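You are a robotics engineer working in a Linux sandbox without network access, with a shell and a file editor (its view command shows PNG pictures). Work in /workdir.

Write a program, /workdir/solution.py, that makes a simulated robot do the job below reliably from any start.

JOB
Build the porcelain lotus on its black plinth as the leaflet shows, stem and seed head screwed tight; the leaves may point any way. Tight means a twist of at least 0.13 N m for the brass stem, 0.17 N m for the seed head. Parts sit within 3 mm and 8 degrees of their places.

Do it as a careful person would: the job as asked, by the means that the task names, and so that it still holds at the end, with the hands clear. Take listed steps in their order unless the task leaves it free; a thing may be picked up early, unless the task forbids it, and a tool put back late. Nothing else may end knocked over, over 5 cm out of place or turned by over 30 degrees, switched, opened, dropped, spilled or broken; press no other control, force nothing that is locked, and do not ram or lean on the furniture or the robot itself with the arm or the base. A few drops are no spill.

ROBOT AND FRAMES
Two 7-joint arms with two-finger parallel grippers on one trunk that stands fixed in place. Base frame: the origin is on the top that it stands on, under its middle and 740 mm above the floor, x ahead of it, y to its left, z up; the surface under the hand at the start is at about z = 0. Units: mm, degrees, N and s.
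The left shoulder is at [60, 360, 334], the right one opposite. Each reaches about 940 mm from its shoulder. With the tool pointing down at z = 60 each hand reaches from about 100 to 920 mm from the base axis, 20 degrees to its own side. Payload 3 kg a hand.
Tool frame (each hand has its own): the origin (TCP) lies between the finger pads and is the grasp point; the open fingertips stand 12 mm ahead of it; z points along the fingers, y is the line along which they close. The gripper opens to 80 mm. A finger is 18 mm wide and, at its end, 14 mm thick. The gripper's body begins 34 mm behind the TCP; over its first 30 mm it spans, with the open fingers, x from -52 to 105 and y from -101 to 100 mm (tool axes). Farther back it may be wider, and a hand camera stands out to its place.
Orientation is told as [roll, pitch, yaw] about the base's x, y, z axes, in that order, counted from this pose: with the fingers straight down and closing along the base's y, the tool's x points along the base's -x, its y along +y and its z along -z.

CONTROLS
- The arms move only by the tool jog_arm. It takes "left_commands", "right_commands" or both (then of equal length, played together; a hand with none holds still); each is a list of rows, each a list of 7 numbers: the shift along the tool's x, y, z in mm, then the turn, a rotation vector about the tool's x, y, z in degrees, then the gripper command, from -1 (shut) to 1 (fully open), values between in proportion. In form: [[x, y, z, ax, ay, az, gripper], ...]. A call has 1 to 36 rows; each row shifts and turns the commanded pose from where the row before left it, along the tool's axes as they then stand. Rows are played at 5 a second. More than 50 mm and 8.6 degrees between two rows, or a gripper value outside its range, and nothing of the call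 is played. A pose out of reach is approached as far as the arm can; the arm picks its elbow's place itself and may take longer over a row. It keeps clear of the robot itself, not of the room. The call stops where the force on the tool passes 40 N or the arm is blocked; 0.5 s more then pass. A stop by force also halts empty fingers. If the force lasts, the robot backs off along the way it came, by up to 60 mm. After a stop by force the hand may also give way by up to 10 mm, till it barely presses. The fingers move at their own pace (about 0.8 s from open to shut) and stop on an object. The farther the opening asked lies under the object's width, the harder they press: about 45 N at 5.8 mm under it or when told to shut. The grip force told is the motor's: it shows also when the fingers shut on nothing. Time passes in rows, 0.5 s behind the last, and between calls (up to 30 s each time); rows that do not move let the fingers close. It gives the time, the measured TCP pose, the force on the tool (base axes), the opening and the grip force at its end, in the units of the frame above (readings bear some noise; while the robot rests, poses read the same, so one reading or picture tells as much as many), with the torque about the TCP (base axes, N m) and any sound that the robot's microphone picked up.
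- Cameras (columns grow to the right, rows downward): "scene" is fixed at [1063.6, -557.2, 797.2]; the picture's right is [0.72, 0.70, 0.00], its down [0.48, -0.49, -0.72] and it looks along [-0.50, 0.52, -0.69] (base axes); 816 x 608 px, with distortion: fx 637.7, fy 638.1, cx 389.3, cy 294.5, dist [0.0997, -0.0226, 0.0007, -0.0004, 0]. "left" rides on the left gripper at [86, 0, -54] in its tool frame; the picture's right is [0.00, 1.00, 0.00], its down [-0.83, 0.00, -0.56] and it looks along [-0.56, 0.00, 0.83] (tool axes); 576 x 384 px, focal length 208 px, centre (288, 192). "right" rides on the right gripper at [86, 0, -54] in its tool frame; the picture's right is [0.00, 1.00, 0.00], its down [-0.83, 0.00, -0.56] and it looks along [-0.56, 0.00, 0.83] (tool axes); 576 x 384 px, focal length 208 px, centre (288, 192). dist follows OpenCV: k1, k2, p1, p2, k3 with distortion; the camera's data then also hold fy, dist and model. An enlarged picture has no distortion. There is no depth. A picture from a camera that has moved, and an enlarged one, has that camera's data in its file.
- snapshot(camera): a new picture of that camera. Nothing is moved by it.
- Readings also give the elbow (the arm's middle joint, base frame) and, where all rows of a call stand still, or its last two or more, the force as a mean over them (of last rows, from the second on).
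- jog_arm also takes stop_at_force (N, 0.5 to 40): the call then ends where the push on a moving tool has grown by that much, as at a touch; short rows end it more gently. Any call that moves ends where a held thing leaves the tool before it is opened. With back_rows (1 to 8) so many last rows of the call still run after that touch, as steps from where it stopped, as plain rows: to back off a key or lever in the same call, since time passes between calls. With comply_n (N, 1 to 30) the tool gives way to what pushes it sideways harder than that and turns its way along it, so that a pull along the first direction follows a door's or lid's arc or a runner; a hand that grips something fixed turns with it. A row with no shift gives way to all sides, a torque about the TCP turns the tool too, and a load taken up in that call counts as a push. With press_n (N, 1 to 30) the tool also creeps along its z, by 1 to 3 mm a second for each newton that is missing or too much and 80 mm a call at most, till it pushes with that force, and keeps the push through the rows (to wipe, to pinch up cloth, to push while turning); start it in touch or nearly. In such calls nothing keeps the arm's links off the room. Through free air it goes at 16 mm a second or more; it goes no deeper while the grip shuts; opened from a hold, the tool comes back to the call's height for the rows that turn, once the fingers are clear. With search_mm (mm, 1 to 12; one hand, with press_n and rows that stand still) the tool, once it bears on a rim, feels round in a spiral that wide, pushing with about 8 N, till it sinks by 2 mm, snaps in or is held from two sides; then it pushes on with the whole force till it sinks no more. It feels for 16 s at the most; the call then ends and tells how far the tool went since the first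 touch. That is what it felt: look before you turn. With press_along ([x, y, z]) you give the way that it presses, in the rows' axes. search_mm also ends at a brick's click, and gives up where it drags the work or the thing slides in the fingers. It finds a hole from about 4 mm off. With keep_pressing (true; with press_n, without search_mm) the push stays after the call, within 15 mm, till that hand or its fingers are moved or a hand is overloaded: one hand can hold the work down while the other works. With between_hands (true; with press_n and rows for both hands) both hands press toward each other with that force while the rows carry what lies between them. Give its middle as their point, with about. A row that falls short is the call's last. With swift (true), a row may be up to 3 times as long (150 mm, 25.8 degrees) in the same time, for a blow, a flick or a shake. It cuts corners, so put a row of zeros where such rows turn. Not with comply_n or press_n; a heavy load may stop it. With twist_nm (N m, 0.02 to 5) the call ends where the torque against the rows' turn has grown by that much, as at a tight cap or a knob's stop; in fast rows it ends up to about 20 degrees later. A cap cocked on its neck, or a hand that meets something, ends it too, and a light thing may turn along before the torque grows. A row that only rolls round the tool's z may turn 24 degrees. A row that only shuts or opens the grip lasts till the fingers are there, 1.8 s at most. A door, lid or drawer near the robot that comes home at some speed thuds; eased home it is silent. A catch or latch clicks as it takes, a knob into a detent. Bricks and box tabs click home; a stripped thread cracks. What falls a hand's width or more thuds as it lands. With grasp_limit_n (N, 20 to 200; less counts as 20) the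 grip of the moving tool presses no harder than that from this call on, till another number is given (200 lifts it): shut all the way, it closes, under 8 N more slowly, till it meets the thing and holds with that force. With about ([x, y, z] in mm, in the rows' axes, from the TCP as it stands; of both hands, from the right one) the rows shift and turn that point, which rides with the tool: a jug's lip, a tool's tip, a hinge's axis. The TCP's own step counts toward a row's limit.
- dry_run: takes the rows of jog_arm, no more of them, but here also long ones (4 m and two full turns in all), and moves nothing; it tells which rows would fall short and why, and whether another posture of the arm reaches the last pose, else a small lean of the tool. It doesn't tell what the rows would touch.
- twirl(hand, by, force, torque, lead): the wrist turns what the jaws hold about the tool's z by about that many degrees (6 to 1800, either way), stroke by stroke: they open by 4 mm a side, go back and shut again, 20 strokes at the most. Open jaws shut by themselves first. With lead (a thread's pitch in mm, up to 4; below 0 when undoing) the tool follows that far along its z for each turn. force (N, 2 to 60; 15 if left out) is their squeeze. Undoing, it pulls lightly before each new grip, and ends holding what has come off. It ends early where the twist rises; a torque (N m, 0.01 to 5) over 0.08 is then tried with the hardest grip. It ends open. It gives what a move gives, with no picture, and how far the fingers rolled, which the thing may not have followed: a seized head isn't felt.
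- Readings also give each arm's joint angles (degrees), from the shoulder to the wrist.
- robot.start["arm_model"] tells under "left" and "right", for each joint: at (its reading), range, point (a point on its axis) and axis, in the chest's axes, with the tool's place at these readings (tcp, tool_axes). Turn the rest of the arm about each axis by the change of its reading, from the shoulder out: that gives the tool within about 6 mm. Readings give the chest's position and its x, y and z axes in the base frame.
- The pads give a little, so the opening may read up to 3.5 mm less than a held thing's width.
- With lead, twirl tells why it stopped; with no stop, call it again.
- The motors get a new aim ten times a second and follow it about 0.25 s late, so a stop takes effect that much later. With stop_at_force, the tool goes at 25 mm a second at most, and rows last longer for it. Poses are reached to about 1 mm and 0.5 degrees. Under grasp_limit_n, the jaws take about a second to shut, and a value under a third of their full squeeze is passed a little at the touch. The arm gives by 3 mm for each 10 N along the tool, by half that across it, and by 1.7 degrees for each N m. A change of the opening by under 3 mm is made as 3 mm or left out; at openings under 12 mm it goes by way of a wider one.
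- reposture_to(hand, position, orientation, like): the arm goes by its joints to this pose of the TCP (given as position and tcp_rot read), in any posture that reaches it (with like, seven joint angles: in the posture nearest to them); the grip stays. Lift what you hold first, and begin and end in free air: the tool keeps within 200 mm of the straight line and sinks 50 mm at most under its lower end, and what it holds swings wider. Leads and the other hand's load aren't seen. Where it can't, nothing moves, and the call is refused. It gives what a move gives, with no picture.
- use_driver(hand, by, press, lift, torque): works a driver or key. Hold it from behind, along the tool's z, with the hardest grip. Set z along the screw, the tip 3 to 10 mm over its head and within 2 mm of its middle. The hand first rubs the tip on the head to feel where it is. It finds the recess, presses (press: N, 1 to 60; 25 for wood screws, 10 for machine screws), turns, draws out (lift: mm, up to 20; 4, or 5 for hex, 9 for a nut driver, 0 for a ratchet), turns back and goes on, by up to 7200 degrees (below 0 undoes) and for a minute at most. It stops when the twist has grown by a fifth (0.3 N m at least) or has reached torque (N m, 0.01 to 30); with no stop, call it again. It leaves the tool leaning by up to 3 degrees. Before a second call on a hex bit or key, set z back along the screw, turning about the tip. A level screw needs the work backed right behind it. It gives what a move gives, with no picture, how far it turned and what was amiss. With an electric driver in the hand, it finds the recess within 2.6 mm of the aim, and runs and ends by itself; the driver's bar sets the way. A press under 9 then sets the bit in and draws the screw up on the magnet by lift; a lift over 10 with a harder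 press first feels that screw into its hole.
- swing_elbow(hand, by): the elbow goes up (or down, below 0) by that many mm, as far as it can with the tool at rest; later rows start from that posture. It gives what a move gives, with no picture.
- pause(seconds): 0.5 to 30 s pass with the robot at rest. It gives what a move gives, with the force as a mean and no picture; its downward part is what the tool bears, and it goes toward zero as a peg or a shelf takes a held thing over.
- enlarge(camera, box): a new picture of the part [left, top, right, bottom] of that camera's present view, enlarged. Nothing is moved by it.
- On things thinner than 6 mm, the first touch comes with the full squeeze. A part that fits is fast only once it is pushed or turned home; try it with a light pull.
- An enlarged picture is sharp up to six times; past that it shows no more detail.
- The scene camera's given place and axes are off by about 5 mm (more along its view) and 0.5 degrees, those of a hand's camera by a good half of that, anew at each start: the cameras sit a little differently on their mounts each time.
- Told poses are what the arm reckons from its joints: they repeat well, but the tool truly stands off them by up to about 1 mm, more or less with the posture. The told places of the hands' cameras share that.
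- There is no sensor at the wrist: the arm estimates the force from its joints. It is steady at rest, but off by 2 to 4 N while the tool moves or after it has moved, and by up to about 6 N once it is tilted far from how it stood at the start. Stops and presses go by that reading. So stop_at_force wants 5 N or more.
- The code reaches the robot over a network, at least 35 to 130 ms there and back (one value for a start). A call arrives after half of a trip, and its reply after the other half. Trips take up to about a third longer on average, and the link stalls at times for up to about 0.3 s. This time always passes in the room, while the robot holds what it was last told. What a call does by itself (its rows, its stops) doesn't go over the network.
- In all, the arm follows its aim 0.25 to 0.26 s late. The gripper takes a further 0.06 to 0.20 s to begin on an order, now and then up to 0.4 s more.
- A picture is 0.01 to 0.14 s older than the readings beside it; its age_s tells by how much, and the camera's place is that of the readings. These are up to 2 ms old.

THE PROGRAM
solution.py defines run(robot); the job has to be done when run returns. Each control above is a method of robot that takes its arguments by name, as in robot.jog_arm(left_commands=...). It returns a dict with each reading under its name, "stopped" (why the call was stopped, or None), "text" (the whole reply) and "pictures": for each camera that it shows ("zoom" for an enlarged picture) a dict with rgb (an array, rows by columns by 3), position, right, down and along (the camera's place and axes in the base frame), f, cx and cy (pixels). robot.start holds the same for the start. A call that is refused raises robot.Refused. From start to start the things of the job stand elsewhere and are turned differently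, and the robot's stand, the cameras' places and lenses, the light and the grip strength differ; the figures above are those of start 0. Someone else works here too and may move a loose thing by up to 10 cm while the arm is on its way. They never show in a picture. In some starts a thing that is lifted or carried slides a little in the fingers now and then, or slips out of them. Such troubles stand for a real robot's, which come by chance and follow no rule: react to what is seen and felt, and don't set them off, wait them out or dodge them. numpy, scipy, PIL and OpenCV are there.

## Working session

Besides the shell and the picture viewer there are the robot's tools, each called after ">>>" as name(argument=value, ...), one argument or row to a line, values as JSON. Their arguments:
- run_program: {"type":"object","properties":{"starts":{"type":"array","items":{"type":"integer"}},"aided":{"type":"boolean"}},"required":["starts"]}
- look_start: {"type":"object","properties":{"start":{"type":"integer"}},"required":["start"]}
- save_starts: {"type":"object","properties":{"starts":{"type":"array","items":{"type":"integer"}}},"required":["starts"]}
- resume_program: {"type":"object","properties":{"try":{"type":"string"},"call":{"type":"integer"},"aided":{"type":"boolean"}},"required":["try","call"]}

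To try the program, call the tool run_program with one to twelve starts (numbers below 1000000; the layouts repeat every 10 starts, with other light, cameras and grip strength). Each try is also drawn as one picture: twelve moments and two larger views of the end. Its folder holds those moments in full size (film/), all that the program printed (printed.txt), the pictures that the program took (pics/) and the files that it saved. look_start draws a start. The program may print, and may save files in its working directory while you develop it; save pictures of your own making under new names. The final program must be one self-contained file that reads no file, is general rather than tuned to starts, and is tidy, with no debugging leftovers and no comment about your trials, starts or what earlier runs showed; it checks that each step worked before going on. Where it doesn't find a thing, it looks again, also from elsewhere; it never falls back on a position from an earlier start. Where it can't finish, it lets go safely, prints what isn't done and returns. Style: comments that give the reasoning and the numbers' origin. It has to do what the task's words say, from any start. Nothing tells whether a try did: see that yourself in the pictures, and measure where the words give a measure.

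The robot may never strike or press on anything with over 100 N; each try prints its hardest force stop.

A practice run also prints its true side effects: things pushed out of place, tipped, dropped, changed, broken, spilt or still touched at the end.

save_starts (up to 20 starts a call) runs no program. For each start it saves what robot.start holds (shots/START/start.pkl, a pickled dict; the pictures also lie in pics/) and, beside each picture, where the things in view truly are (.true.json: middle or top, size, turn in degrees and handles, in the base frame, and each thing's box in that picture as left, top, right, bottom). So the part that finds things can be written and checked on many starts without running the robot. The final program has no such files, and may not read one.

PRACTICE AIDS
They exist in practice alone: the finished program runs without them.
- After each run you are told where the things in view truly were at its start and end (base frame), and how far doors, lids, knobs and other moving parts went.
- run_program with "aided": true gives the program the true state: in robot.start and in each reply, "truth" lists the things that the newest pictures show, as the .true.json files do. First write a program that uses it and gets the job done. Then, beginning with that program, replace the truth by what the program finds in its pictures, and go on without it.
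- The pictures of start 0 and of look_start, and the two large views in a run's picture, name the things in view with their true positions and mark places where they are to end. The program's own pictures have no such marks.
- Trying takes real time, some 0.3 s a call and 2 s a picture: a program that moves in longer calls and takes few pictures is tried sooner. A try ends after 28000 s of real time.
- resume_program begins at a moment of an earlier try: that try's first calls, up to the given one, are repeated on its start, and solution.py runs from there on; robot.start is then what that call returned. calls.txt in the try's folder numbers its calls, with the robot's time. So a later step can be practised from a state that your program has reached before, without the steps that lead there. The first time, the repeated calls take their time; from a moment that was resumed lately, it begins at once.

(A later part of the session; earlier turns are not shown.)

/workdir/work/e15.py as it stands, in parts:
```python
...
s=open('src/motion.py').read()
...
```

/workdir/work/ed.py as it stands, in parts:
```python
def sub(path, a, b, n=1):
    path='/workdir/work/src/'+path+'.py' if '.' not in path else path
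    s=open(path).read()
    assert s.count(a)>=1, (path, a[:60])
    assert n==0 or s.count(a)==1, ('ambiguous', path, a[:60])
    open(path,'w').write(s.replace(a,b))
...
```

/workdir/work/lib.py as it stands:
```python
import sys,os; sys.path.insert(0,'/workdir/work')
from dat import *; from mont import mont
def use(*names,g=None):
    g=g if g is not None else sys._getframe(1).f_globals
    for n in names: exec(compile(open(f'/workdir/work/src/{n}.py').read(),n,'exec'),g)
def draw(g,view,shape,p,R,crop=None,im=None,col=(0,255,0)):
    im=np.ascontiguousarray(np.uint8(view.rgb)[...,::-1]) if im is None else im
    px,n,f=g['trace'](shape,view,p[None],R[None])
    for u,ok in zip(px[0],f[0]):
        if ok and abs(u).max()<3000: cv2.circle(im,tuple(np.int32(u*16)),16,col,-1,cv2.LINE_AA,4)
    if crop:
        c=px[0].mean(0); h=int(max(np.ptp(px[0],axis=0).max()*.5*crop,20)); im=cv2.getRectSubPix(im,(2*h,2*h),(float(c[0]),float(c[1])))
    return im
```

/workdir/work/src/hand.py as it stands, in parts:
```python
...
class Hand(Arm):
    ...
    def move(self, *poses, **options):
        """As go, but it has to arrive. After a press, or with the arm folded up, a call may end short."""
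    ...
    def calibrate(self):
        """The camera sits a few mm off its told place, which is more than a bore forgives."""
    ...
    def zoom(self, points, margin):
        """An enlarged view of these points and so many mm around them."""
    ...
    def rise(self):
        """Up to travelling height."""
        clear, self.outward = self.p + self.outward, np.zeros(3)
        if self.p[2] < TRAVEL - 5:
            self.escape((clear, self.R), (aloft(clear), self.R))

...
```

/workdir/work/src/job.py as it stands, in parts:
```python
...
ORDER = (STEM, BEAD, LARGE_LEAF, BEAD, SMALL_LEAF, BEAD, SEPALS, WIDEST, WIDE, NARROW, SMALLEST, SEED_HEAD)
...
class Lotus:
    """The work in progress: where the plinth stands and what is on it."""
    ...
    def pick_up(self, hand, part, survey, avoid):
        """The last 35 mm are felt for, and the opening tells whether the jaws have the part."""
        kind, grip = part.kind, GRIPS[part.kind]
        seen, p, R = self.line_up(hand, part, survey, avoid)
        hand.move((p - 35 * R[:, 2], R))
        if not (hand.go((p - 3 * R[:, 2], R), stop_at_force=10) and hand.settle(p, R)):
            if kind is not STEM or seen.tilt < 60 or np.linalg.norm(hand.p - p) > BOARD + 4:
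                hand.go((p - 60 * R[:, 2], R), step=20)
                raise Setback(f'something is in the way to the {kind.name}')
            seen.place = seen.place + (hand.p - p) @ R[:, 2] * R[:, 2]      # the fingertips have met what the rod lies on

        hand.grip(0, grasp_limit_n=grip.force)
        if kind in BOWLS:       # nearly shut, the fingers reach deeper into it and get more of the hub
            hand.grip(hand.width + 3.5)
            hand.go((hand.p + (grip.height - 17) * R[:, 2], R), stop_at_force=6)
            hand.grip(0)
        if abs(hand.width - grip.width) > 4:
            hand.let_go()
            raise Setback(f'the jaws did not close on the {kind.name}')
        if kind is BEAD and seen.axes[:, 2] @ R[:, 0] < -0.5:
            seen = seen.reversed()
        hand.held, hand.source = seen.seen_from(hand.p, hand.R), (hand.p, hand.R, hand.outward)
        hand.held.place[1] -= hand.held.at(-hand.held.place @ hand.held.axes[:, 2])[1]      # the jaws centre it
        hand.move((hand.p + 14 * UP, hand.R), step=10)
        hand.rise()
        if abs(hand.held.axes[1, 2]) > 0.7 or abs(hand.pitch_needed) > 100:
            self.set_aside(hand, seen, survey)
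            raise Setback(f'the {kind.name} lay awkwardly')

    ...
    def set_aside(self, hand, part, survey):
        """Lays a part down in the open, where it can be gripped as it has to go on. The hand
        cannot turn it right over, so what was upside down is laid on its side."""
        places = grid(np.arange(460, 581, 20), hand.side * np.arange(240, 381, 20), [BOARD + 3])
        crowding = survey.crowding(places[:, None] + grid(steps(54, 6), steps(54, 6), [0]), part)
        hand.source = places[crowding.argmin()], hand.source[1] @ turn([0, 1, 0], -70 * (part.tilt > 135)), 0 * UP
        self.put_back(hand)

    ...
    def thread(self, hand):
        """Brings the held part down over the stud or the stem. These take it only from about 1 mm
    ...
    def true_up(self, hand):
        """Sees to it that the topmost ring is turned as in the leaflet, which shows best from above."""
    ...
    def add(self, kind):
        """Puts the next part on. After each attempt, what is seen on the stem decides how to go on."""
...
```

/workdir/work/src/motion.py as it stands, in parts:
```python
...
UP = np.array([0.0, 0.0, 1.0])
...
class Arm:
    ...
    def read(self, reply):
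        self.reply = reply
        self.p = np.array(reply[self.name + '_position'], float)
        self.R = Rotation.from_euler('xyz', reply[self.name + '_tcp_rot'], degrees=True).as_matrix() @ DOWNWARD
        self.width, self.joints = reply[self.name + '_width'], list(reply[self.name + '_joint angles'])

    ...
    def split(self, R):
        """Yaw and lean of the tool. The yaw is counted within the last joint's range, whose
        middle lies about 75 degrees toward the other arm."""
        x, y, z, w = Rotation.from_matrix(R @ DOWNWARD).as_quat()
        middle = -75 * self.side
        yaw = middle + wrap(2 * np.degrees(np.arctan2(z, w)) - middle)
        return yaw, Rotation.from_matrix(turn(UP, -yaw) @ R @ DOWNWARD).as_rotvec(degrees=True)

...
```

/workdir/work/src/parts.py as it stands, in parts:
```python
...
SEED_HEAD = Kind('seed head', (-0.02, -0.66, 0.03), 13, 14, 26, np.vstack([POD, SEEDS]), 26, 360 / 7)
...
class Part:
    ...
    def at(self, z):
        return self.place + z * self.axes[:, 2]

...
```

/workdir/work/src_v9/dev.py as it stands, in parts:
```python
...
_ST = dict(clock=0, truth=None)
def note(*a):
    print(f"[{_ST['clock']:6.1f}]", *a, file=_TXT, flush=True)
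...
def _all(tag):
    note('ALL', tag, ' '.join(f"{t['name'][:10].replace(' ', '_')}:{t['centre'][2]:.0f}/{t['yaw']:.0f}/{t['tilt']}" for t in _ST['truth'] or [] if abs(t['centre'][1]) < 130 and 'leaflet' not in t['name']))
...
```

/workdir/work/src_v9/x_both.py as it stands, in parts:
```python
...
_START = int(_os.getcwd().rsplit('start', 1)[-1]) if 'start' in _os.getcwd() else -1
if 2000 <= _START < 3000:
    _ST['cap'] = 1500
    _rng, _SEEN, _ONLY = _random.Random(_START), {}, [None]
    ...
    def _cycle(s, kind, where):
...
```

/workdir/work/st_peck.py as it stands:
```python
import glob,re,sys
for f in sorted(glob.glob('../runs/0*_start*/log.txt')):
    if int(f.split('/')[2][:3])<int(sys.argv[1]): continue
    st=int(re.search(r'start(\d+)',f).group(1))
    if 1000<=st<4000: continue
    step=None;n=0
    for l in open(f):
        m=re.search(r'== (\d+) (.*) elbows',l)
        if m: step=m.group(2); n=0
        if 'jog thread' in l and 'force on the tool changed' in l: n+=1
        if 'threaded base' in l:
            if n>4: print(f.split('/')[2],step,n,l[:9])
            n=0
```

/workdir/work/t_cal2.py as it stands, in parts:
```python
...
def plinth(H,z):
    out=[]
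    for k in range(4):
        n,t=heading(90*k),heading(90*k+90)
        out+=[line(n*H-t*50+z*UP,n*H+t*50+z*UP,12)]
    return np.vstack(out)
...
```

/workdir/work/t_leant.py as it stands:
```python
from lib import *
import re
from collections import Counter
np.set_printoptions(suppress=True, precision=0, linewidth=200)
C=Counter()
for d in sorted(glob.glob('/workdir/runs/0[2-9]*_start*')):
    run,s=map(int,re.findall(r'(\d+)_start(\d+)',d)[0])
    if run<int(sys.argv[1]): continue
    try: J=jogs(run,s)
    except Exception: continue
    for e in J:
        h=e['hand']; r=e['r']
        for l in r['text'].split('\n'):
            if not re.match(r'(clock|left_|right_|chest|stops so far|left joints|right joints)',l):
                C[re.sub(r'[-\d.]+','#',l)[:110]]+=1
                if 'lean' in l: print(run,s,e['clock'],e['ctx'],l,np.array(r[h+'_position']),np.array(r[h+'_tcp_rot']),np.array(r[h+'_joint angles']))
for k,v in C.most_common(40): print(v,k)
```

```bash
cd /workdir/work; for s in 120 121 122 123 124 125 126 127 128 129 137 138; do f=../runs/029_start$s/log.txt; echo -n "$s: "; grep "look_at.*seed head" $f | tail -7 | sed 's/.*TRUE.*yaw \([-0-9.]*\) tilt.*/\1/' | tr '\n' ' '; grep " turn " $f | tail -1 | cut -c10-110; done; python3 st_peck.py 29; python3 t_leant.py 29 | tail
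```

```text
120: 101.0 -22.0 -61.0 -95.0 -125.0 -155.0 -158.0     turn left 40 T [-0.21, -0.07, 0.06] F [-0.4, 2.3, -1.9] 24.4 25.6 [468.9 -10.7 226.1]
121: -33.0 -66.0 -95.0 -124.0 -150.0 -160.0 -160.0     turn left 40 T [0.24, -0.04, 0.14] F [-3.5, 1.3, 0.7] 24.0 25.7 [467.7 -10.5 224.9]
122: -34.0 -64.0 -97.0 -132.0 -153.0 -171.0 -171.0     turn left 40 T [0.22, 0.04, 0.21] F [1.6, -1.4, -0.5] 23.7 26.1 [469.9  39.9 224.7]
123: -80.0 -118.0 -151.0 178.0 149.0 139.0 139.0     turn left 40 T [0.06, -0.07, 0.2] F [0.6, -1.9, 0.2] 27.0 25.6 [467.1 -11.  224.8]
124: 0.0 -34.0 -66.0 -101.0 -138.0 -149.0 -149.0     turn left 40 T [-0.01, -0.09, 0.32] F [-1.7, 0.6, 0.0] 22.0 25.8 [469.8 -10.1 225.5]
125: 100.0 -32.0 -64.0 -94.0 -134.0 -157.0 -157.0     turn left 40 T [0.29, -0.01, 0.1] F [-1.9, 1.9, 0.1] 29.6 25.6 [469.5 -11.7 224.9]
126: 108.0 -20.0 -57.0 -93.0 -122.0 -145.0 -145.0     turn left 40 T [-0.07, -0.25, 0.58] F [-1.5, -0.7, -1.4] 32.5 26.0 [469.7  39.6 225.4]
127: -153.0 176.0 146.0 116.0 87.0 78.0 78.0     turn left 40 T [0.15, 0.03, -0.09] F [-0.5, -0.3, -0.7] 20.1 26.0 [468.3 -11.3 224.7]
128: -138.0 83.0 48.0 10.0 -27.0 -48.0 -48.0     turn left 40 T [0.3, 0.23, 0.34] F [3.1, -1.1, -3.4] 27.9 26.1 [469.9 -11.2 225. ]
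129: 103.0 -39.0 -66.0 -96.0 -127.0 -154.0 -157.0     turn left 40 T [-0.07, -0.03, 0.4] F [0.9, -1.0, 1.4] 29.8 25.6 [468.3 -10.5 224.6]
137: -30.0 -166.0 156.0 118.0 88.0 79.0 79.0     turn left 40 T [0.2, 0.05, 0.09] F [0.0, -3.6, -0.1] 30.0 25.7 [471.7 -13.9 224.1]
138: -138.0 88.0 57.0 26.0 -14.0 -37.0 -37.0     turn left 40 T [0.07, 0.2, 0.16] F [0.5, 1.2, -0.8] 34.0 25.5 [467.8 -10.6 224. ]
029_start123 bead 41 [ 487.9] 
029_start138 bead 9 [ 368.2] 
109 stopped in row # (right hand): the force on the tool changed by as much as was asked; the commanded pose now l
83 stopped in row # (left hand): the force on the tool changed by as much as was asked; the commanded pose now li
4 heard: thud
2 stopped in row # (left hand): the held thing left the tool; the commanded pose is now the measured one
1 stopped in row # (right hand): the held thing left the tool; the commanded pose is now the measured one
```

```bash
cd /workdir/work; grep "== \|TURN_RING\|SETBACK\|UNWIND" ../runs/029_start123/log.txt | cut -c1-60 | tr '\n' ';'; echo; grep -h "TURN_RING\|UNWIND\|SETBACK" ../runs/029_start*/log.txt | cut -c1-140
```

```text
[   3.3] == 0 stem elbows [[163.8, -355.1, 642.9], [163.9, 3;[ 177.2] == 1 bead elbows [[142.1, -348.1, 649.9], [162.9, 3;[ 217.5] == 2 large leaf elbows [[140.0, -348.0, 650.1], [16;[ 261.3] == 3 bead elbows [[144.9, -349.7, 649.2], [162.9, 3;[ 495.8] == 4 small leaf elbows [[141.2, -347.9, 650.1], [16;[ 534.7] == 5 bead elbows [[140.1, -348.1, 650.0], [162.9, 3;[ 574.3] == 6 sepal ring elbows [[142.0, -349.0, 650.0], [16;[ 613.8] == 7 widest ring elbows [[137.9, -346.0, 651.1], [1;[ 663.2] == 8 wide ring elbows [[166.1, -370.0, 643.0], [141;[ 708.6] == 9 narrow ring elbows [[166.1, -370.0, 643.0], [1;[ 756.5] == 10 smallest ring elbows [[166.1, -370.0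, 643.0],;[ 794.0] == 11 seed head elbows [[166.1, -370.0, 643.0], [14;
[ 430.6]   UNWIND right [ 559.6 -330.2  387.3] [ -1.   4.   4. 102.   1.  96.   3.] None
[ 458.5] SETBACK in pick_up the widest ring slipped out
[ 424.6]   UNWIND right [ 559.3 -329.6  387.3] [ -3.   4.   6. 103.   1.  95.   3.] None
[ 336.8] SETBACK in pick_up the small leaf slipped out
[ 511.1] SETBACK in pick_up the widest ring slipped out
[ 522.3]   UNWIND left [559.2 330.3 387.1] [  4.   4.  -1. 103.   1.  95.   3.] None
[ 859.5]   UNWIND left [558.7 330.  386. ] [ -1.   4.   4. 103.   1.  95.   3.] None
[ 193.6] SETBACK in pick_up something is in the way to the bead
[ 419.6]   UNWIND right [ 559.7 -330.2  387.5] [  2.   4.   1. 102.   1.  95.   3.] None
[ 865.2]   UNWIND left [559.5 329.7 386.5] [  2.   4.   1. 102.   1.  95.   3.] None
[ 232.8] SETBACK in line_up the large leaf is no longer where it was
```

```bash
cd /workdir/work; awk -F'[][]' '$2>261 && $2<496' ../runs/029_start123/log.txt | sed 's/stopped in row 1 (right hand): the force on the tool changed \[\] \[\]//' | cut -c1-200 | awk '/jog thread/{n++; if(n%5!=1) next} {print}'; echo; awk -F'[][]' '$2>300 && $2<372' ../runs/029_start138/log.txt | sed 's/stopped in row 1 (right hand): the force on the tool changed \[\] \[\]//' | cut -c1-200
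```

```text
[ 261.3] ALL inspect lotus_plin:21/90/0 large_lotu:68/-1/5 stem_bead:55/91/0 brass_stem:121/-159/0
[ 261.3]   #39 fit_plinth 0.67 plinth [470.02  -9.67   0.  ] ax [ 0.   0.  57.3] yaw -0.4 TRUE [469.0, -11.0, 21.0] yaw 90.0 tilt 0
[ 261.3]   #39 fit_plinth 0.67 plinth [470.02  -9.67   0.  ] ax [ 0.   0.  57.3] yaw -0.4 TRUE [469.0, -11.0, 21.0] yaw 90.0 tilt 0
[ 261.3]   #39 fit_plinth 0.67 plinth [470.02  -9.67   0.  ] ax [ 0.   0.  57.3] yaw -0.4 TRUE [469.0, -11.0, 21.0] yaw 90.0 tilt 0
[ 261.3]   #39 inspect 0.51 large leaf [470.87  -9.67  64.11] ax [ 0.   0.  57.3] yaw -4.2 TRUE [515.0, -11.0, 68.0] yaw -1.0 tilt 5
[ 261.3] == 3 bead elbows [[144.9, -349.7, 649.2], [162.9, 355.0, 644.1]]
[ 264.2]   #42 fit_plinth 0.64 plinth [469.94  -8.26   0.  ] ax [ 0.   0.  57.3] yaw -0.2 TRUE [469.0, -11.0, 21.0] yaw 90.0 tilt 0
[ 264.2]   #42 fit_plinth 0.64 plinth [469.94  -8.26   0.  ] ax [ 0.   0.  57.3] yaw -0.2 TRUE [469.0, -11.0, 21.0] yaw 90.0 tilt 0
[ 264.2]   #42 fit_plinth 0.64 plinth [469.94  -8.26   0.  ] ax [ 0.   0.  57.3] yaw -0.2 TRUE [469.0, -11.0, 21.0] yaw 90.0 tilt 0
[ 270.0]   #44 recognise bead at [ 586.   -435.84   20.  ] 0.44 bead [ 578.96 -438.95    9.  ] ax [57.27  1.62  0.  ] yaw 1.5 TRUE [587.0, -439.0, 9.0] yaw 1.0 tilt 90
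[ 270.0]   grasp right [ 587.95 -438.69   13.5 ] -88 [0. 0. 0.] out [0. 0. 0.]
[ 276.5]   #45 line_up 0.64 bead [ 586.01 -430.12    9.  ] ax [  1.41 -57.28   0.  ] yaw -88.7 TRUE [587.0, -439.0, 9.0] yaw 1.0 tilt 90
[ 279.9]   grasp right [ 586.24 -439.12   13.5 ] -89 [0. 0. 0.] out [0. 0. 0.]
[ 283.2]   #46 line_up 0.63 bead [ 586.41 -448.09    9.  ] ax [-1.36 57.28 -0.  ] yaw 91.5 TRUE [587.0, -439.0, 9.0] yaw 1.0 tilt 90
[ 293.3]     picked bead [-9.38  0.06  4.03] ax [57.29 -0.36 -0.2 ] yaw 179.7 w 16.4 42.1
[ 296.4]   #47 post [468.17 -11.14   0.  ] plinth [469.94  -8.26   0.  ]
[ 296.4]   #48 look_in_hand 0.70 bead [491.02 -74.1  223.34] ax [-13.67  41.89  36.63] yaw 108.0 TRUE [489.0, -67.0, 229.0] yaw 60.0 tilt 130
[ 296.4]     held bead [-9.5   0.06  3.28] ax [57.31 -0.36  0.28] yaw 179.7 w 16.4
[ 300.3]   #49 look_in_hand 0.72 bead [466.85 -10.56 222.27] ax [-0.05  0.18 57.32] yaw 108.4 TRUE [468.0, -10.0, 232.0] yaw 73.0 tilt 180
[ 300.3]     held bead [-9.81  0.06  3.4 ] ax [57.32 -0.35  0.47] yaw 179.7 w 16.4
[ 305.4]    jog thread right  [469.1, -13.7, 219.5] [-3.3, -4.1, -0.2] 16.4
[ 321.5]    jog thread right  [471.6, -15.5, 220.0] [0.0, -4.5, 0.4] 16.4
[ 341.0]    jog thread right  [470.6, -16.8, 220.0] [-1.6, -2.2, -1.4] 16.4
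[ 362.4]    jog thread right  [468.2, -17.7, 219.6] [-2.5, -4.9, 1.1] 16.4
[ 382.4]   #50 post [467.97 -10.97   0.  ] plinth [468.17 -11.14   0.  ]
[ 382.4]   #51 look_in_hand 0.69 bead [488.35 -76.86 223.71] ax [-13.4   42.29  36.32] yaw 107.5 TRUE [487.0, -69.0, 230.0] yaw 59.0 tilt 130
[ 382.4]     held bead [-9.2   0.06  3.39] ax [57.33 -0.35  0.45] yaw 179.7 w 16.4
[ 385.7]   #52 look_in_hand 0.75 bead [467.94 -10.36 223.6 ] ax [-0.21 -0.15 57.34] yaw 107.5 TRUE [469.0, -10.0, 234.0] yaw 72.0 tilt 179
[ 385.7]     held bead [-9.33  0.06  3.4 ] ax [57.34 -0.35  0.65] yaw 179.7 w 16.4
[ 390.4]    jog thread right  [469.7, -13.7, 205.8] [-1.0, -5.5, 0.4] 16.4
[ 411.5]    jog thread right  [468.8, -14.4, 205.4] [-1.9, -4.2, 1.0] 16.4
[ 429.9]    jog thread right  [468.9, -14.1, 205.1] [-1.6, -4.3, -2.2] 16.4
[ 450.6]    jog thread right  [469.2, -13.3, 205.0] [-0.3, -6.4, 2.0] 16.4
[ 472.0]    jog thread right  [469.5, -13.1, 204.8] [-2.4, -8.3, 0.2] 16.4
[ 476.1]   #53 post [467.7  -10.78   0.  ] plinth [467.97 -10.97   0.  ]
[ 476.1]   #54 look_in_hand 0.72 bead [487.92 -75.78 223.52] ax [-13.4   42.38  36.25] yaw 107.4 TRUE [486.0, -69.0, 229.0] yaw 58.0 tilt 130
[ 476.1]     held bead [-8.3   0.05  3.24] ax [57.35 -0.34  1.01] yaw 179.7 w 16.4
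[ 480.1]   #55 look_in_hand 0.74 bead [466.96  -9.94 222.43] ax [-0.13  0.3  57.37] yaw 107.5 TRUE [467.0, -10.0, 232.0] yaw 71.0 tilt 180
[ 480.1]     held bead [-8.5   0.05  3.33] ax [57.36 -0.33  1.04] yaw 179.7 w 16.4
[ 487.9]   threaded base [468.02 -10.82 127.14] lowest 127.2 tcp [469.  -14.1 135.6] -73 [-0.43 90.65 -0.  ] [-1.6, -3.5, 0.5]
[ 495.8] ALL inspect lotus_plin:21/90/0 large_lotu:68/-4/5 stem_bead:88/79/176 stem_bead:55/91/0 brass_stem:121/-159/0
[ 495.8]   #56 fit_plinth 0.65 plinth [469.47  -9.52   0.  ] ax [ 0.   0.  57.3] yaw -0.4 TRUE [468.0, -11.0, 21.0] yaw 90.0 tilt 0
[ 495.8]   #56 fit_plinth 0.65 plinth [469.47  -9.52   0.  ] ax [ 0.   0.  57.3] yaw -0.4 TRUE [468.0, -11.0, 21.0] yaw 90.0 tilt 0
[ 495.8]   #56 fit_plinth 0.65 plinth [469.47  -9.52   0.  ] ax [ 0.   0.  57.3] yaw -0.4 TRUE [468.0, -11.0, 21.0] yaw 90.0 tilt 0
[ 495.8]   #56 inspect 0.51 bead [469.99  -9.52  78.7 ] ax [ 0.   0.  57.3] yaw 0.0 TRUE [468.0, -11.0, 88.0] yaw 79.0 tilt 176
[ 495.8] == 4 small leaf elbows [[141.2, -347.9, 650.1], [162.9, 355.0, 644.1]]

[ 303.3]   #54 line_up 0.41 bead [ 421.5  -425.99    9.  ] ax [ -4.95 -57.08  -0.  ] yaw -95.0 TRUE [424.0, -434.0, 9.0] yaw 176.0 tilt 90
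[ 305.8]   grasp right [ 420.72 -434.95   13.5 ] 85 [0. 0. 0.] out [0. 0. 0.]
[ 311.1]   #55 line_up 0.66 bead [ 424.42 -424.18    9.  ] ax [ -3.99 -57.16  -0.  ] yaw -94.0 TRUE [424.0, -434.0, 9.0] yaw 176.0 tilt 90
[ 319.5]     picked bead [-9.13 -0.02  4.6 ] ax [57.3   0.09 -0.  ] yaw 179.7 w 16.6 34.0
[ 324.5]   #56 post [469.32 -10.4    0.  ] plinth [470.38  -7.24   0.  ]
[ 324.5]   #57 look_in_hand 0.75 bead [491.8  -72.52 223.27] ax [-14.01  41.84  36.55] yaw 107.7 TRUE [490.0, -65.0, 229.0] yaw 90.0 tilt 50
[ 324.5]     held bead [-8.55 -0.01  3.81] ax [57.3   0.09  0.25] yaw 179.7 w 16.6
[ 327.7]   #58 look_in_hand 0.73 bead [470.48 -10.59 222.85] ax [-0.1   0.25 57.3 ] yaw 107.2 TRUE [470.0, -10.0, 233.0] yaw 96.0 tilt 0
[ 327.7]     held bead [-8.72 -0.01  3.89] ax [57.3   0.09  0.34] yaw 179.7 w 16.6
[ 331.9]    jog thread right  [470.8, -13.6, 217.2] [-2.1, 0.9, 0.0] 16.6
[ 335.0]    jog thread right  [470.1, -14.0, 204.2] [-0.5, 1.2, -1.6] 16.6
[ 337.8]    jog thread right  [470.3, -13.9, 204.4] [1.7, -0.1, -1.5] 16.6
[ 342.0]    jog thread right  [470.2, -13.7, 204.5] [0.9, 0.8, -0.3] 16.6
[ 345.5]    jog thread right  [469.9, -13.8, 204.2] [0.1, 1.5, -0.9] 16.6
[ 348.9]    jog thread right  [470.2, -13.5, 204.3] [-0.1, 0.8, -1.1] 16.6
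[ 353.2]    jog thread right  [469.7, -14.1, 204.7] [1.9, -0.9, -0.6] 16.6
[ 357.4]    jog thread right  [470.6, -13.8, 204.0] [-1.4, 1.6, -0.5] 16.6
[ 361.6]    jog thread right  [470.0, -13.3, 204.5] [-0.3, -0.8, -0.2] 16.6
[ 368.2]   threaded base [468.19 -10.74 126.11] lowest 125.8 tcp [469.4 -14.5 134.8] -72 [ 0.07 90.4  -0.  ] [0.3, 2.2, -0.1]
```

```bash
cd /workdir/work; cat show.py; python3 show.py 029 123 45 46 49 56
```

```text
from lib import *
run,s=int(sys.argv[1]),int(sys.argv[2]); P=pics(run,s); ns=[int(a) for a in sys.argv[3:]]
mont([bgr(P[n],f"{n} {P[n]['ctx'].split('/')[-1]}") for n in ns],'a.png',min(len(ns),4) if len(ns)!=6 else 3,400 if len(ns)>6 else 480)
```

View /workdir/work/a.png

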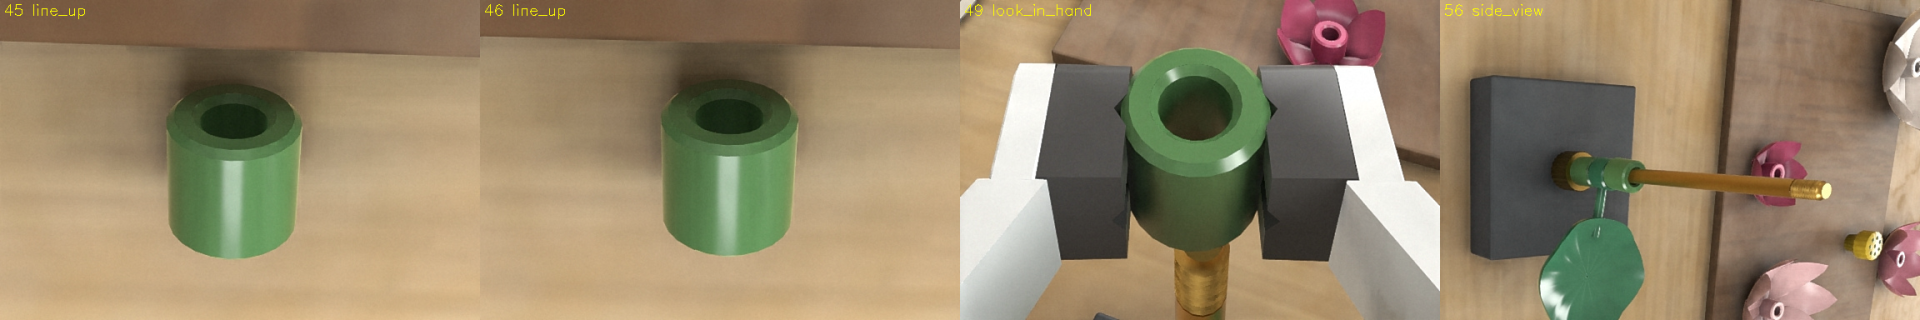

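```bash
cd /workdir/work; cat > st_drop.py <<'EOF'
import glob,re
for f in sorted(glob.glob('../runs/0*_start*/log.txt')):
    run=int(f.split('/')[2][:3]); st=int(re.search(r'start(\d+)',f).group(1))
    if run<18 or 1000<=st<2000: continue
    L=open(f).read().split('\n')
    for i,l in enumerate(L):
        if 'slipped out' in l and 'SETBACK' in l:
            j=[x for x in L[max(i-3,0):i] if ' jog ' in x]
            pos=re.findall(r'\[([-\d.]+, [-\d.]+, [-\d.]+)\]',j[-1])[0] if j else ''
            kind=re.search(r'the (.*) slipped',l).group(1)
            nx=[x for x in L[i:i+80] if 'recognise '+kind in x and 'TRUE' in x]
            print(run,st,kind,re.search(r'in (\w+)',l).group(1),pos,'thud' if j and 'thud' in j[-1] else '', '->', nx[0][nx[0].index('TRUE'):] if nx else '')
EOF
python3 st_drop.py; ls -d ../runs/0{18,19,2}*_start* | grep -v "start[123][0-9][0-9][0-9]" | wc -l
```

```text
19 40 widest ring look_in_hand   -> TRUE [605.0, -62.0, 22.0] yaw -108.0 tilt 0
20 52 narrow ring approach 466.0, 37.2, 246.4  -> 
20 58 narrow ring pick_up 659.7, 382.4, 189.0  -> TRUE [656.0, 385.0, 26.0] yaw -177.0 tilt 0
22 71 narrow ring pick_up 593.5, 394.7, 240.3  -> TRUE [591.0, 394.0, 26.0] yaw -168.0 tilt 0
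22 77 wide ring pick_up 594.7, 223.9, 43.9  -> TRUE [595.0, 224.0, 30.0] yaw 101.0 tilt 0
24 2001 wide ring pick_up 609.8, 153.1, 185.3  -> TRUE [610.0, 156.0, 27.0] yaw 160.0 tilt 25
24 2004 wide ring pick_up 671.0, 256.7, 239.3  -> TRUE [690.0, 228.0, 26.0] yaw -15.0 tilt 22
25 2010 widest ring pick_up 369.6, 352.8, 208.1  -> TRUE [365.0, 354.0, 32.0] yaw -45.0 tilt 0
25 2010 widest ring pick_up 468.9, 426.5, 142.1  -> TRUE [471.0, 430.0, 26.0] yaw -52.0 tilt 14
25 2011 seed head pick_up 375.3, 252.9, 51.3  -> TRUE [367.0, 245.0, 23.0] yaw -44.0 tilt 90
27 3012 stem thread 473.0, 38.6, 141.1  -> TRUE [514.0, 148.0, 29.0] yaw 133.0 tilt 100
29 122 widest ring pick_up 398.7, 385.7, 186.4  -> TRUE [397.0, 389.0, 32.0] yaw 82.0 tilt 0
29 125 small leaf pick_up 509.7, -285.0, 153.7  -> TRUE [507.0, -312.0, 17.0] yaw -85.0 tilt 0
29 125 widest ring pick_up 390.5, 344.6, 255.0  -> TRUE [393.0, 342.0, 32.0] yaw -155.0 tilt 0
62
```

```bash
cd /workdir/work; sed -n 30,102p src/x_shuf.py; grep "CYCLE" ../runs/026_start202[03]/log.txt | cut -c1-330 | grep -i "head"
```

```text
            if not ok or np.hypot(*(c - [395, s.plinth.place[1] - 220, 0])[:2]) < kind.reach + 12: continue
            if hand.pitch_needed > 55 or hand.pitch_needed < -25:
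                R = turn(UP, yaw) @ hand.source[1]; p = hub_ + (hand.source[0][2] % 10 + 22) * UP
            else:
                R = hand.upright(yaw if kind in LEAVES else _rng.uniform(-40, 40) if abs(hand.pitch_needed) > 10 else yaw)
                if kind in (BEAD, SEED_HEAD) and _rng.random() < 0.6: R = turn(heading(_rng.uniform(0, 360)), 9) @ R @ turn([0, 1, 0], -45 if hand.pitch_needed > 20 else 45); hub_ = hub_ + _rng.uniform(6, 25) * UP
                p = hub_ + 11 * UP - R @ hand.held.place
            y = hand.split(R)[0]; bearing = np.degrees(np.arctan2(p[1] - 360 * hand.side, p[0] - 60))
            if abs(y - bearing + 45 * hand.side) > 135: continue
            if (p + hand_points(20) @ R.T)[:, 0].min() < 300 and abs(p[1] - s.plinth.place[1]) < 290: continue
            sp = np.linalg.norm(hand.wrists(np.array([p, p + 100 * UP, aloft(p - 40 * R[:, 2])]), R) - hand.shoulder, axis=1)
            if sp.max() > 680 or sp.min() < 205 or np.linalg.norm(hand.wrists(p, R) - s.plinth.at(190)) < 150: continue
            if hand.reaches((aloft(p), R), (p, R)): return p, R, c
    def _cycle(s, kind, where):
        avoid, log = [], []
        _ONLY[0] = where if kind is BEAD else None
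        for attempt in range(6):
            try:
                if kind is BEAD and where is not None:
                    s.surveys(LOOKOUTS[0]); T = [t for t in _things() if 'bead' in t['name']]
                    _ONLY[0] = np.array(min(T, key=lambda t: np.hypot(*(t['centre'] - where)[:2]))['centre'])
                hand, part, survey = s.find(kind)
                if not log: log.append(_tr(kind, part.place) + f' est tilt {part.tilt:.0f}')
                s.pick_up(hand, part, survey, avoid)
                hand.look_in_hand()
                T = [t for t in _ST['truth'] if _NAMES[kind.name] in t['name']]; est = hand.held.moved(hand.p, hand.R)
                t = min(T, key=lambda t: np.linalg.norm(t['centre'] - hand.p))
                log.append(f"OK pitch {hand.pitch_needed:.0f} dtilt {est.tilt - t['tilt']:.0f} err {(est.at(kind.top / 2) + heading(t['yaw']) * {LARGE_LEAF: 46.5, SMALL_LEAF: 35.5, NARROW: 2, SEPALS: 3.1}.get(kind, 0) - t['centre']).round(1)}")
                if kind is SEED_HEAD and part.tilt > 60:
                    real = s.stack; s.stack = real + [Part(k, s.plinth.at(-100), np.eye(3)) for k in ORDER[1:-1]]
                    global TIP_TOP, PLINTH_TOP
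                    TIP_TOP += 5; PLINTH_TOP += 5
                    try:
                        s.thread(hand); log.append('threaded')
                    finally:
                        s.stack = real; TIP_TOP -= 5; PLINTH_TOP -= 5
                    hand.move((hand.p + 30 * UP, hand.R)); hand.rise()
                target = _target(s, hand, kind)
                note('CYCLE', kind.name, attempt, ' | '.join(log))
                if target is None:
                    s.put_back(hand); return where
                p, R, c = target
                try:
                    hand.come_down(p + 25 * UP, R); hand.go((p, R), stop_at_force=7); hand.let_go(6)
                except Setback as e:
                    note('  placing:', e); s.clear_hands()
                return c
            except Setback as e:
                if not log: log.append(_tr(kind, where if where is not None else 0 * UP) or str([(t['centre'], t['tilt']) for t in _things() if _NAMES[kind.name] in t['name']]))
                log.append(str(e).replace(kind.name, '')[:34]); s.clear_hands()
                if 'awkward' in str(e): where = hand.source[0]
                if 'to be seen' in str(e): break
        note('CYCLE', kind.name, 'FAILED', ' | '.join(log)); return False
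    _grasps, _aside = Lotus.grasps, Lotus.set_aside
    def _grasps2(s, part):
        G = _grasps(s, part)
        if part.kind is SEED_HEAD and 60 < part.tilt < 135 and _ST['step'][0] % 4 == 3 and _ST.get('flipped') != _ST['step']: return G[2:3] + [(c + 2000, p, R) for c, p, R in G]
        return G
    def _aside2(s, hand, part, survey):
        if part.kind is SEED_HEAD and part.tilt < 135 and hand.pitch_needed > 110 and _ST['step'][0] % 4 == 3 and _ST.get('flipped') != _ST['step']:
            _ST['flipped'] = _ST['step']; note('FLIP'); hand.source = hand.source[0], hand.source[1] @ turn([0, 1, 0], -70), hand.source[2]
        return _aside(s, hand, part, survey)
    Lotus.grasps, Lotus.set_aside = _grasps2, _aside2
    def _build(s):
        for hand in s.hands: hand.calibrate()
        _ST['step'] = (0, 'stem'); s.put_on(*s.find(STEM), []); s.stack.append(Part(STEM, s.plinth.at(35), np.eye(3)))
        kinds = [SEED_HEAD, BEAD] + _rng.sample([SEPALS, WIDEST, WIDE, NARROW, SMALLEST], 1); where = {}
        for n in range(30):
            kinds = [k for k in kinds if where.get(k) is not False]
            if not kinds or _ST['clock'] > 800: break
            kind = kinds[n % len(kinds)]; _ST['step'] = (n, kind.name); note('==', n, kind.name)
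            where[kind] = _cycle(s, kind, where.get(kind))
    Lotus.build = _build
../runs/026_start2020/log.txt:[  84.8] CYCLE seed head 1 TRUE [405.0, 214.0, 23.0] yaw 179.0 tilt 0 est tilt 0 | the  is no longer where it was | OK pitch 1 dtilt 1 err [ 0.1 -0.   0.4]
../runs/026_start2020/log.txt:[ 306.6] CYCLE seed head 2 TRUE [536.0, 306.0, 23.0] yaw -27.0 tilt 90 est tilt 90 | the  lay awkwardly | the  lay awkwardly | OK pitch 69 dtilt 1 err [-0.9 -0.1  2.2] | threaded
../runs/026_start2020/log.txt:[ 440.7] CYCLE seed head 0 TRUE [419.0, 172.0, 22.0] yaw 50.0 tilt 69 est tilt 71 | OK pitch 67 dtilt 1 err [ 1.2 -1.1  1.8] | threaded
../runs/026_start2020/log.txt:[ 688.5] CYCLE seed head FAILED TRUE [410.0, 137.0, 13.0] yaw 130.0 tilt 180 est tilt 180 | something is in the way to the  | something is in the way to the  | something is in the way to the  | something is in the way to the  | something is in the way to the  | something is in the way to the 
../runs/026_start2023/log.txt:[  93.6] CYCLE seed head 1 TRUE [544.0, 342.0, 23.0] yaw 116.0 tilt 0 est tilt 0 | the jaws did not close on the  | OK pitch 1 dtilt 0 err [-0.1 -0.1  0.8]
../runs/026_start2023/log.txt:[ 370.1] CYCLE seed head 4 TRUE [401.0, 164.0, 23.0] yaw 87.0 tilt 90 est tilt 90 | the  lay awkwardly | the  lay awkwardly | the  lay awkwardly | the  lay awkwardly | OK pitch -51 dtilt 2 err [ 0.5 -0.8 -0.2] | threaded
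../runs/026_start2023/log.txt:[ 537.8] CYCLE seed head 1 TRUE [349.0, 95.0, 13.0] yaw -114.0 tilt 90 est tilt 90 | the  lay awkwardly | OK pitch -51 dtilt 1 err [ 0.4 -0.7 -1.4] | threaded
../runs/026_start2023/log.txt:[ 714.1] CYCLE seed head 0 TRUE [378.0, 222.0, 22.0] yaw -67.0 tilt 71 est tilt 71 | OK pitch 69 dtilt 1 err [-0.1 -0.8  1.5] | threaded
```

```bash
cd /workdir/work; awk -F'[][]' '$2>175 && $2<372' ../runs/026_start2023/log.txt | grep "recognise\|grasp\|line_up\|SETBACK\|picked" | cut -c1-200; echo; awk -F'[][]' '$2>200 && $2<307' ../runs/026_start2020/log.txt | grep "recognise\|grasp\|line_up\|SETBACK\|picked" | cut -c1-200; cat t_grasp.py
```

```text
[ 183.9]   #42 recognise seed head at [400.   160.72  20.  ] 0.57 seed head [387.37 164.58  23.4 ] ax [57.24 -2.47  0.  ] yaw 22.6 TRUE [401.0, 164.0, 23.0] yaw 87.0 tilt 90
[ 183.9]   grasp left [409.35 163.63  30.9 ] -182 [-0. 45.  0.] out [0. 0. 0.]
[ 193.6]   #43 line_up 0.59 seed head [387.85 163.39  23.4 ] ax [57.25 -2.34  0.  ] yaw 26.8 TRUE [401.0, 164.0, 23.0] yaw 87.0 tilt 90
[ 216.9] SETBACK in pick_up the seed head lay awkwardly
[ 228.0]   #48 recognise seed head at [494.   321.11  20.  ] 0.71 seed head [494.99 320.56  37.  ] ax [  0.    0.  -57.3] yaw -143.1 TRUE [496.0, 321.0, 23.0] yaw 60.0 tilt 180
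[ 228.0]   grasp left [494.99 320.56  26.5 ] -80 [ 0. 45.  0.] out [0. 0. 0.]
[ 235.0]   #49 line_up 0.56 seed head [496.08 320.22  37.  ] ax [  0.    0.  -57.3] yaw -99.5 TRUE [496.0, 321.0, 23.0] yaw 60.0 tilt 180
[ 256.0] SETBACK in pick_up the seed head lay awkwardly
[ 265.2]   #54 recognise seed head at [496.   322.12  20.  ] 0.51 seed head [493.23 337.83  23.4 ] ax [ 14.29 -55.48  -0.  ] yaw -44.5 TRUE [497.0, 325.0, 23.0] yaw 11.0 tilt 90
[ 265.2]   grasp left [496.47 325.24  27.9 ] 14 [0. 0. 0.] out [0. 0. 0.]
[ 271.1]   #55 line_up 0.66 seed head [494.93 337.82  23.4 ] ax [ 13.14 -55.77  -0.  ] yaw -41.7 TRUE [497.0, 325.0, 23.0] yaw 11.0 tilt 90
[ 290.9] SETBACK in pick_up the seed head lay awkwardly
[ 298.5]   #60 recognise seed head at [498.   318.41  20.  ] 0.49 seed head [494.55 332.92  23.4 ] ax [ 16.46 -54.88  -0.  ] yaw -78.4 TRUE [499.0, 320.0, 23.0] yaw 13.0 tilt 90
[ 298.5]   grasp left [498.28 320.47  27.9 ] -163 [ 0.  0. -0.] out [0. 0. 0.]
[ 307.8]   #61 line_up 0.56 seed head [496.25 331.53  23.4 ] ax [ 13.72 -55.63  -0.  ] yaw -57.3 TRUE [499.0, 320.0, 23.0] yaw 13.0 tilt 90
[ 328.4] SETBACK in pick_up the seed head lay awkwardly
[ 339.9]   #66 recognise seed head at [500.   318.42  20.  ] 0.50 seed head [495.23 333.15  23.4 ] ax [ 16.98 -54.72  -0.  ] yaw -77.9 TRUE [500.0, 320.0, 23.0] yaw 14.0 tilt 90
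[ 339.9]   grasp left [501.76 312.13  30.07] -73 [-0. 40.  0.] out [0. 0. 0.]
[ 346.4]   #67 line_up 0.59 seed head [497.13 333.53  23.4 ] ax [ 14.06 -55.54  -0.  ] yaw -65.0 TRUE [500.0, 320.0, 23.0] yaw 14.0 tilt 90
[ 354.9]     picked seed head [12.82  0.   19.22] ax [-44.08  -0.01 -36.6 ] yaw 10.4 w 25.3 30.5

[ 206.9] SETBACK in pick_up the seed head lay awkwardly
[ 216.8]   #48 recognise seed head at [478.   230.08  20.  ] 0.70 seed head [478.35 230.52  37.  ] ax [  0.    0.  -57.3] yaw -153.4 TRUE [478.0, 231.0, 23.0] yaw -72.0 tilt 180
[ 216.8]   grasp left [478.35 230.52  26.5 ] 30 [-0. 45.  0.] out [0. 0. 0.]
[ 224.1]   #49 line_up 0.58 seed head [478.41 231.46  37.  ] ax [  0.    0.  -57.3] yaw -153.4 TRUE [478.0, 231.0, 23.0] yaw -72.0 tilt 180
[ 243.9] SETBACK in pick_up the seed head lay awkwardly
[ 252.9]   #54 recognise seed head at [474.   236.87  20.  ] 0.58 seed head [462.15 228.18  17.2 ] ax [46.37 28.   18.65] yaw 59.4 TRUE [472.0, 236.0, 22.0] yaw -54.0 tilt 71
[ 252.9]   grasp left [479.96 238.93  28.86] -149 [-0. -3. -0.] out [0. 0. 0.]
[ 261.1]   #55 line_up 0.68 seed head [459.81 228.86  17.2 ] ax [46.68 27.5  18.65] yaw 58.7 TRUE [472.0, 236.0, 22.0] yaw -54.0 tilt 71
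[ 269.2]     picked seed head [-19.84   0.    12.96] ax [ 53.12  -0.   -21.46] yaw -152.3 w 25.4 35.5
# replays choose_grasp on logged natural picks, with a given source folder
from lib import *
import re
src=sys.argv[1]
for n in ('motion','vision','parts','hand','job'): exec(compile(open(f'/workdir/work/{src}/{n}.py').read(),n,'exec'))
np.set_printoptions(suppress=True, precision=0, linewidth=200)
class H(Hand):
    def __init__(s,n): s.name=n; s.side=1 if n=='left' else -1; s.shoulder=np.array([60,360*s.side,334])
    def reaches(s,*a): return True
KN={k.name:k for k in KINDS}
for run,s in [(22,k) for k in range(70,80)]:
    P=pics(run,s); lo=Lotus.__new__(Lotus); step=0; last=None
    for l in open(f'/workdir/runs/{run:03d}_start{s}/log.txt'):
        A=[np.array(a.split(),float) for a in re.findall(r'\[([-\d. ]+)\]',l[8:])]
        if '] ==' in l: step=int(l.split('==')[1].split()[0])
        if 'fit_plinth' in l: lo.plinth=Part(PLINTH,A[0],np.eye(3))
        if 'recognise' in l and 'None' not in l: last=l,A
        if '  grasp ' in l and last:
            l0,A0=last; last=None; n=int(re.search(r'#(\d+)',l0)[1]); kind=KN[re.search(r'recognise (.*?) at',l0)[1]]
            ax=A0[2]/np.linalg.norm(A0[2]); part=Part(kind,A0[1],righting(UP,ax)@turn(UP,float(re.search(r'yaw ([-\d.]+)',l0)[1])))
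            e=[e for e in P[:n] if e['ctx'].endswith('survey') and e['hand']==P[n]['hand']][-1]; sv=Survey(View(e['pic'],e['mount']))
            sv.note_edges([View(P[k]['pic'],P[k]['mount']) for k in (n-1,n)],part)
            lo.stack=[]
            for k in ORDER[:step]: lo.stack.append(Part(k,lo.plinth.at(lo.level),np.eye(3)))
            h=H(e['hand']); p,R,out=lo.choose_grasp(h,part,sv,[])
            print(s,step,kind.name,np.round(part.place),round(part.tilt),'yaw',round(h.split(R)[0]),'lean',round(h.split(R)[1][1]),'out',round(np.linalg.norm(out)),flush=True)
```

```bash
cd /workdir/work; cat > e18.py <<'EOF'
from ed import *
sub('job', """            self.set_aside(hand, seen, survey)
""", """            avoid.clear()       # it will lie differently
            self.set_aside(hand, seen, survey)
""")
sub('x_shuf', "if 2000 <= _START < 3000:\n    _ST['cap'] = 1500", "if 2000 <= _START < 3000 or 4000 <= _START < 5000:\n    _ST['cap'] = 1500 + 500 * (_START >= 4000)")
sub('x_shuf', "_rng.random() < 0.6: R", "_rng.random() < 0.6 + (_START >= 4000): R")
sub('x_shuf', """                if kind is SEED_HEAD and part.tilt > 60:
""", """                if _START >= 4000 and part.tilt > 60:
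                    s.thread(hand); log.append('threaded'); hand.zoom(s.plinth.at(170), 70); _all('threaded')
                    hand.move((hand.p + 30 * UP, hand.R)); hand.rise()
                elif kind is SEED_HEAD and part.tilt > 60:
""")
sub('x_shuf', "    Lotus.grasps, Lotus.set_aside = _grasps2, _aside2\n", "    if _START < 4000: Lotus.grasps, Lotus.set_aside = _grasps2, _aside2\n")
sub('x_shuf', "    Lotus.build = _build\n", """    def _build4(s):
        for hand in s.hands: hand.calibrate()
        for kind in ORDER[:-1]: s.add(kind)
        s.true_up(s.hands[1]); where = None
        for n in range(5):
            _ST['step'] = (20 + n, 'seed head'); note('==', 20 + n, 'seed head')
            where = _cycle(s, SEED_HEAD, where)
            if where is False or _ST['clock'] > 1150: break
        s.add(SEED_HEAD)
    Lotus.build = _build if _START < 4000 else _build4
""")
EOF
python3 e18.py; cat src/x_shuf.py src/x_lay.py > src/x_both.py; ./build.sh x_both.py
```

```text
1757 ../../solution.py
```

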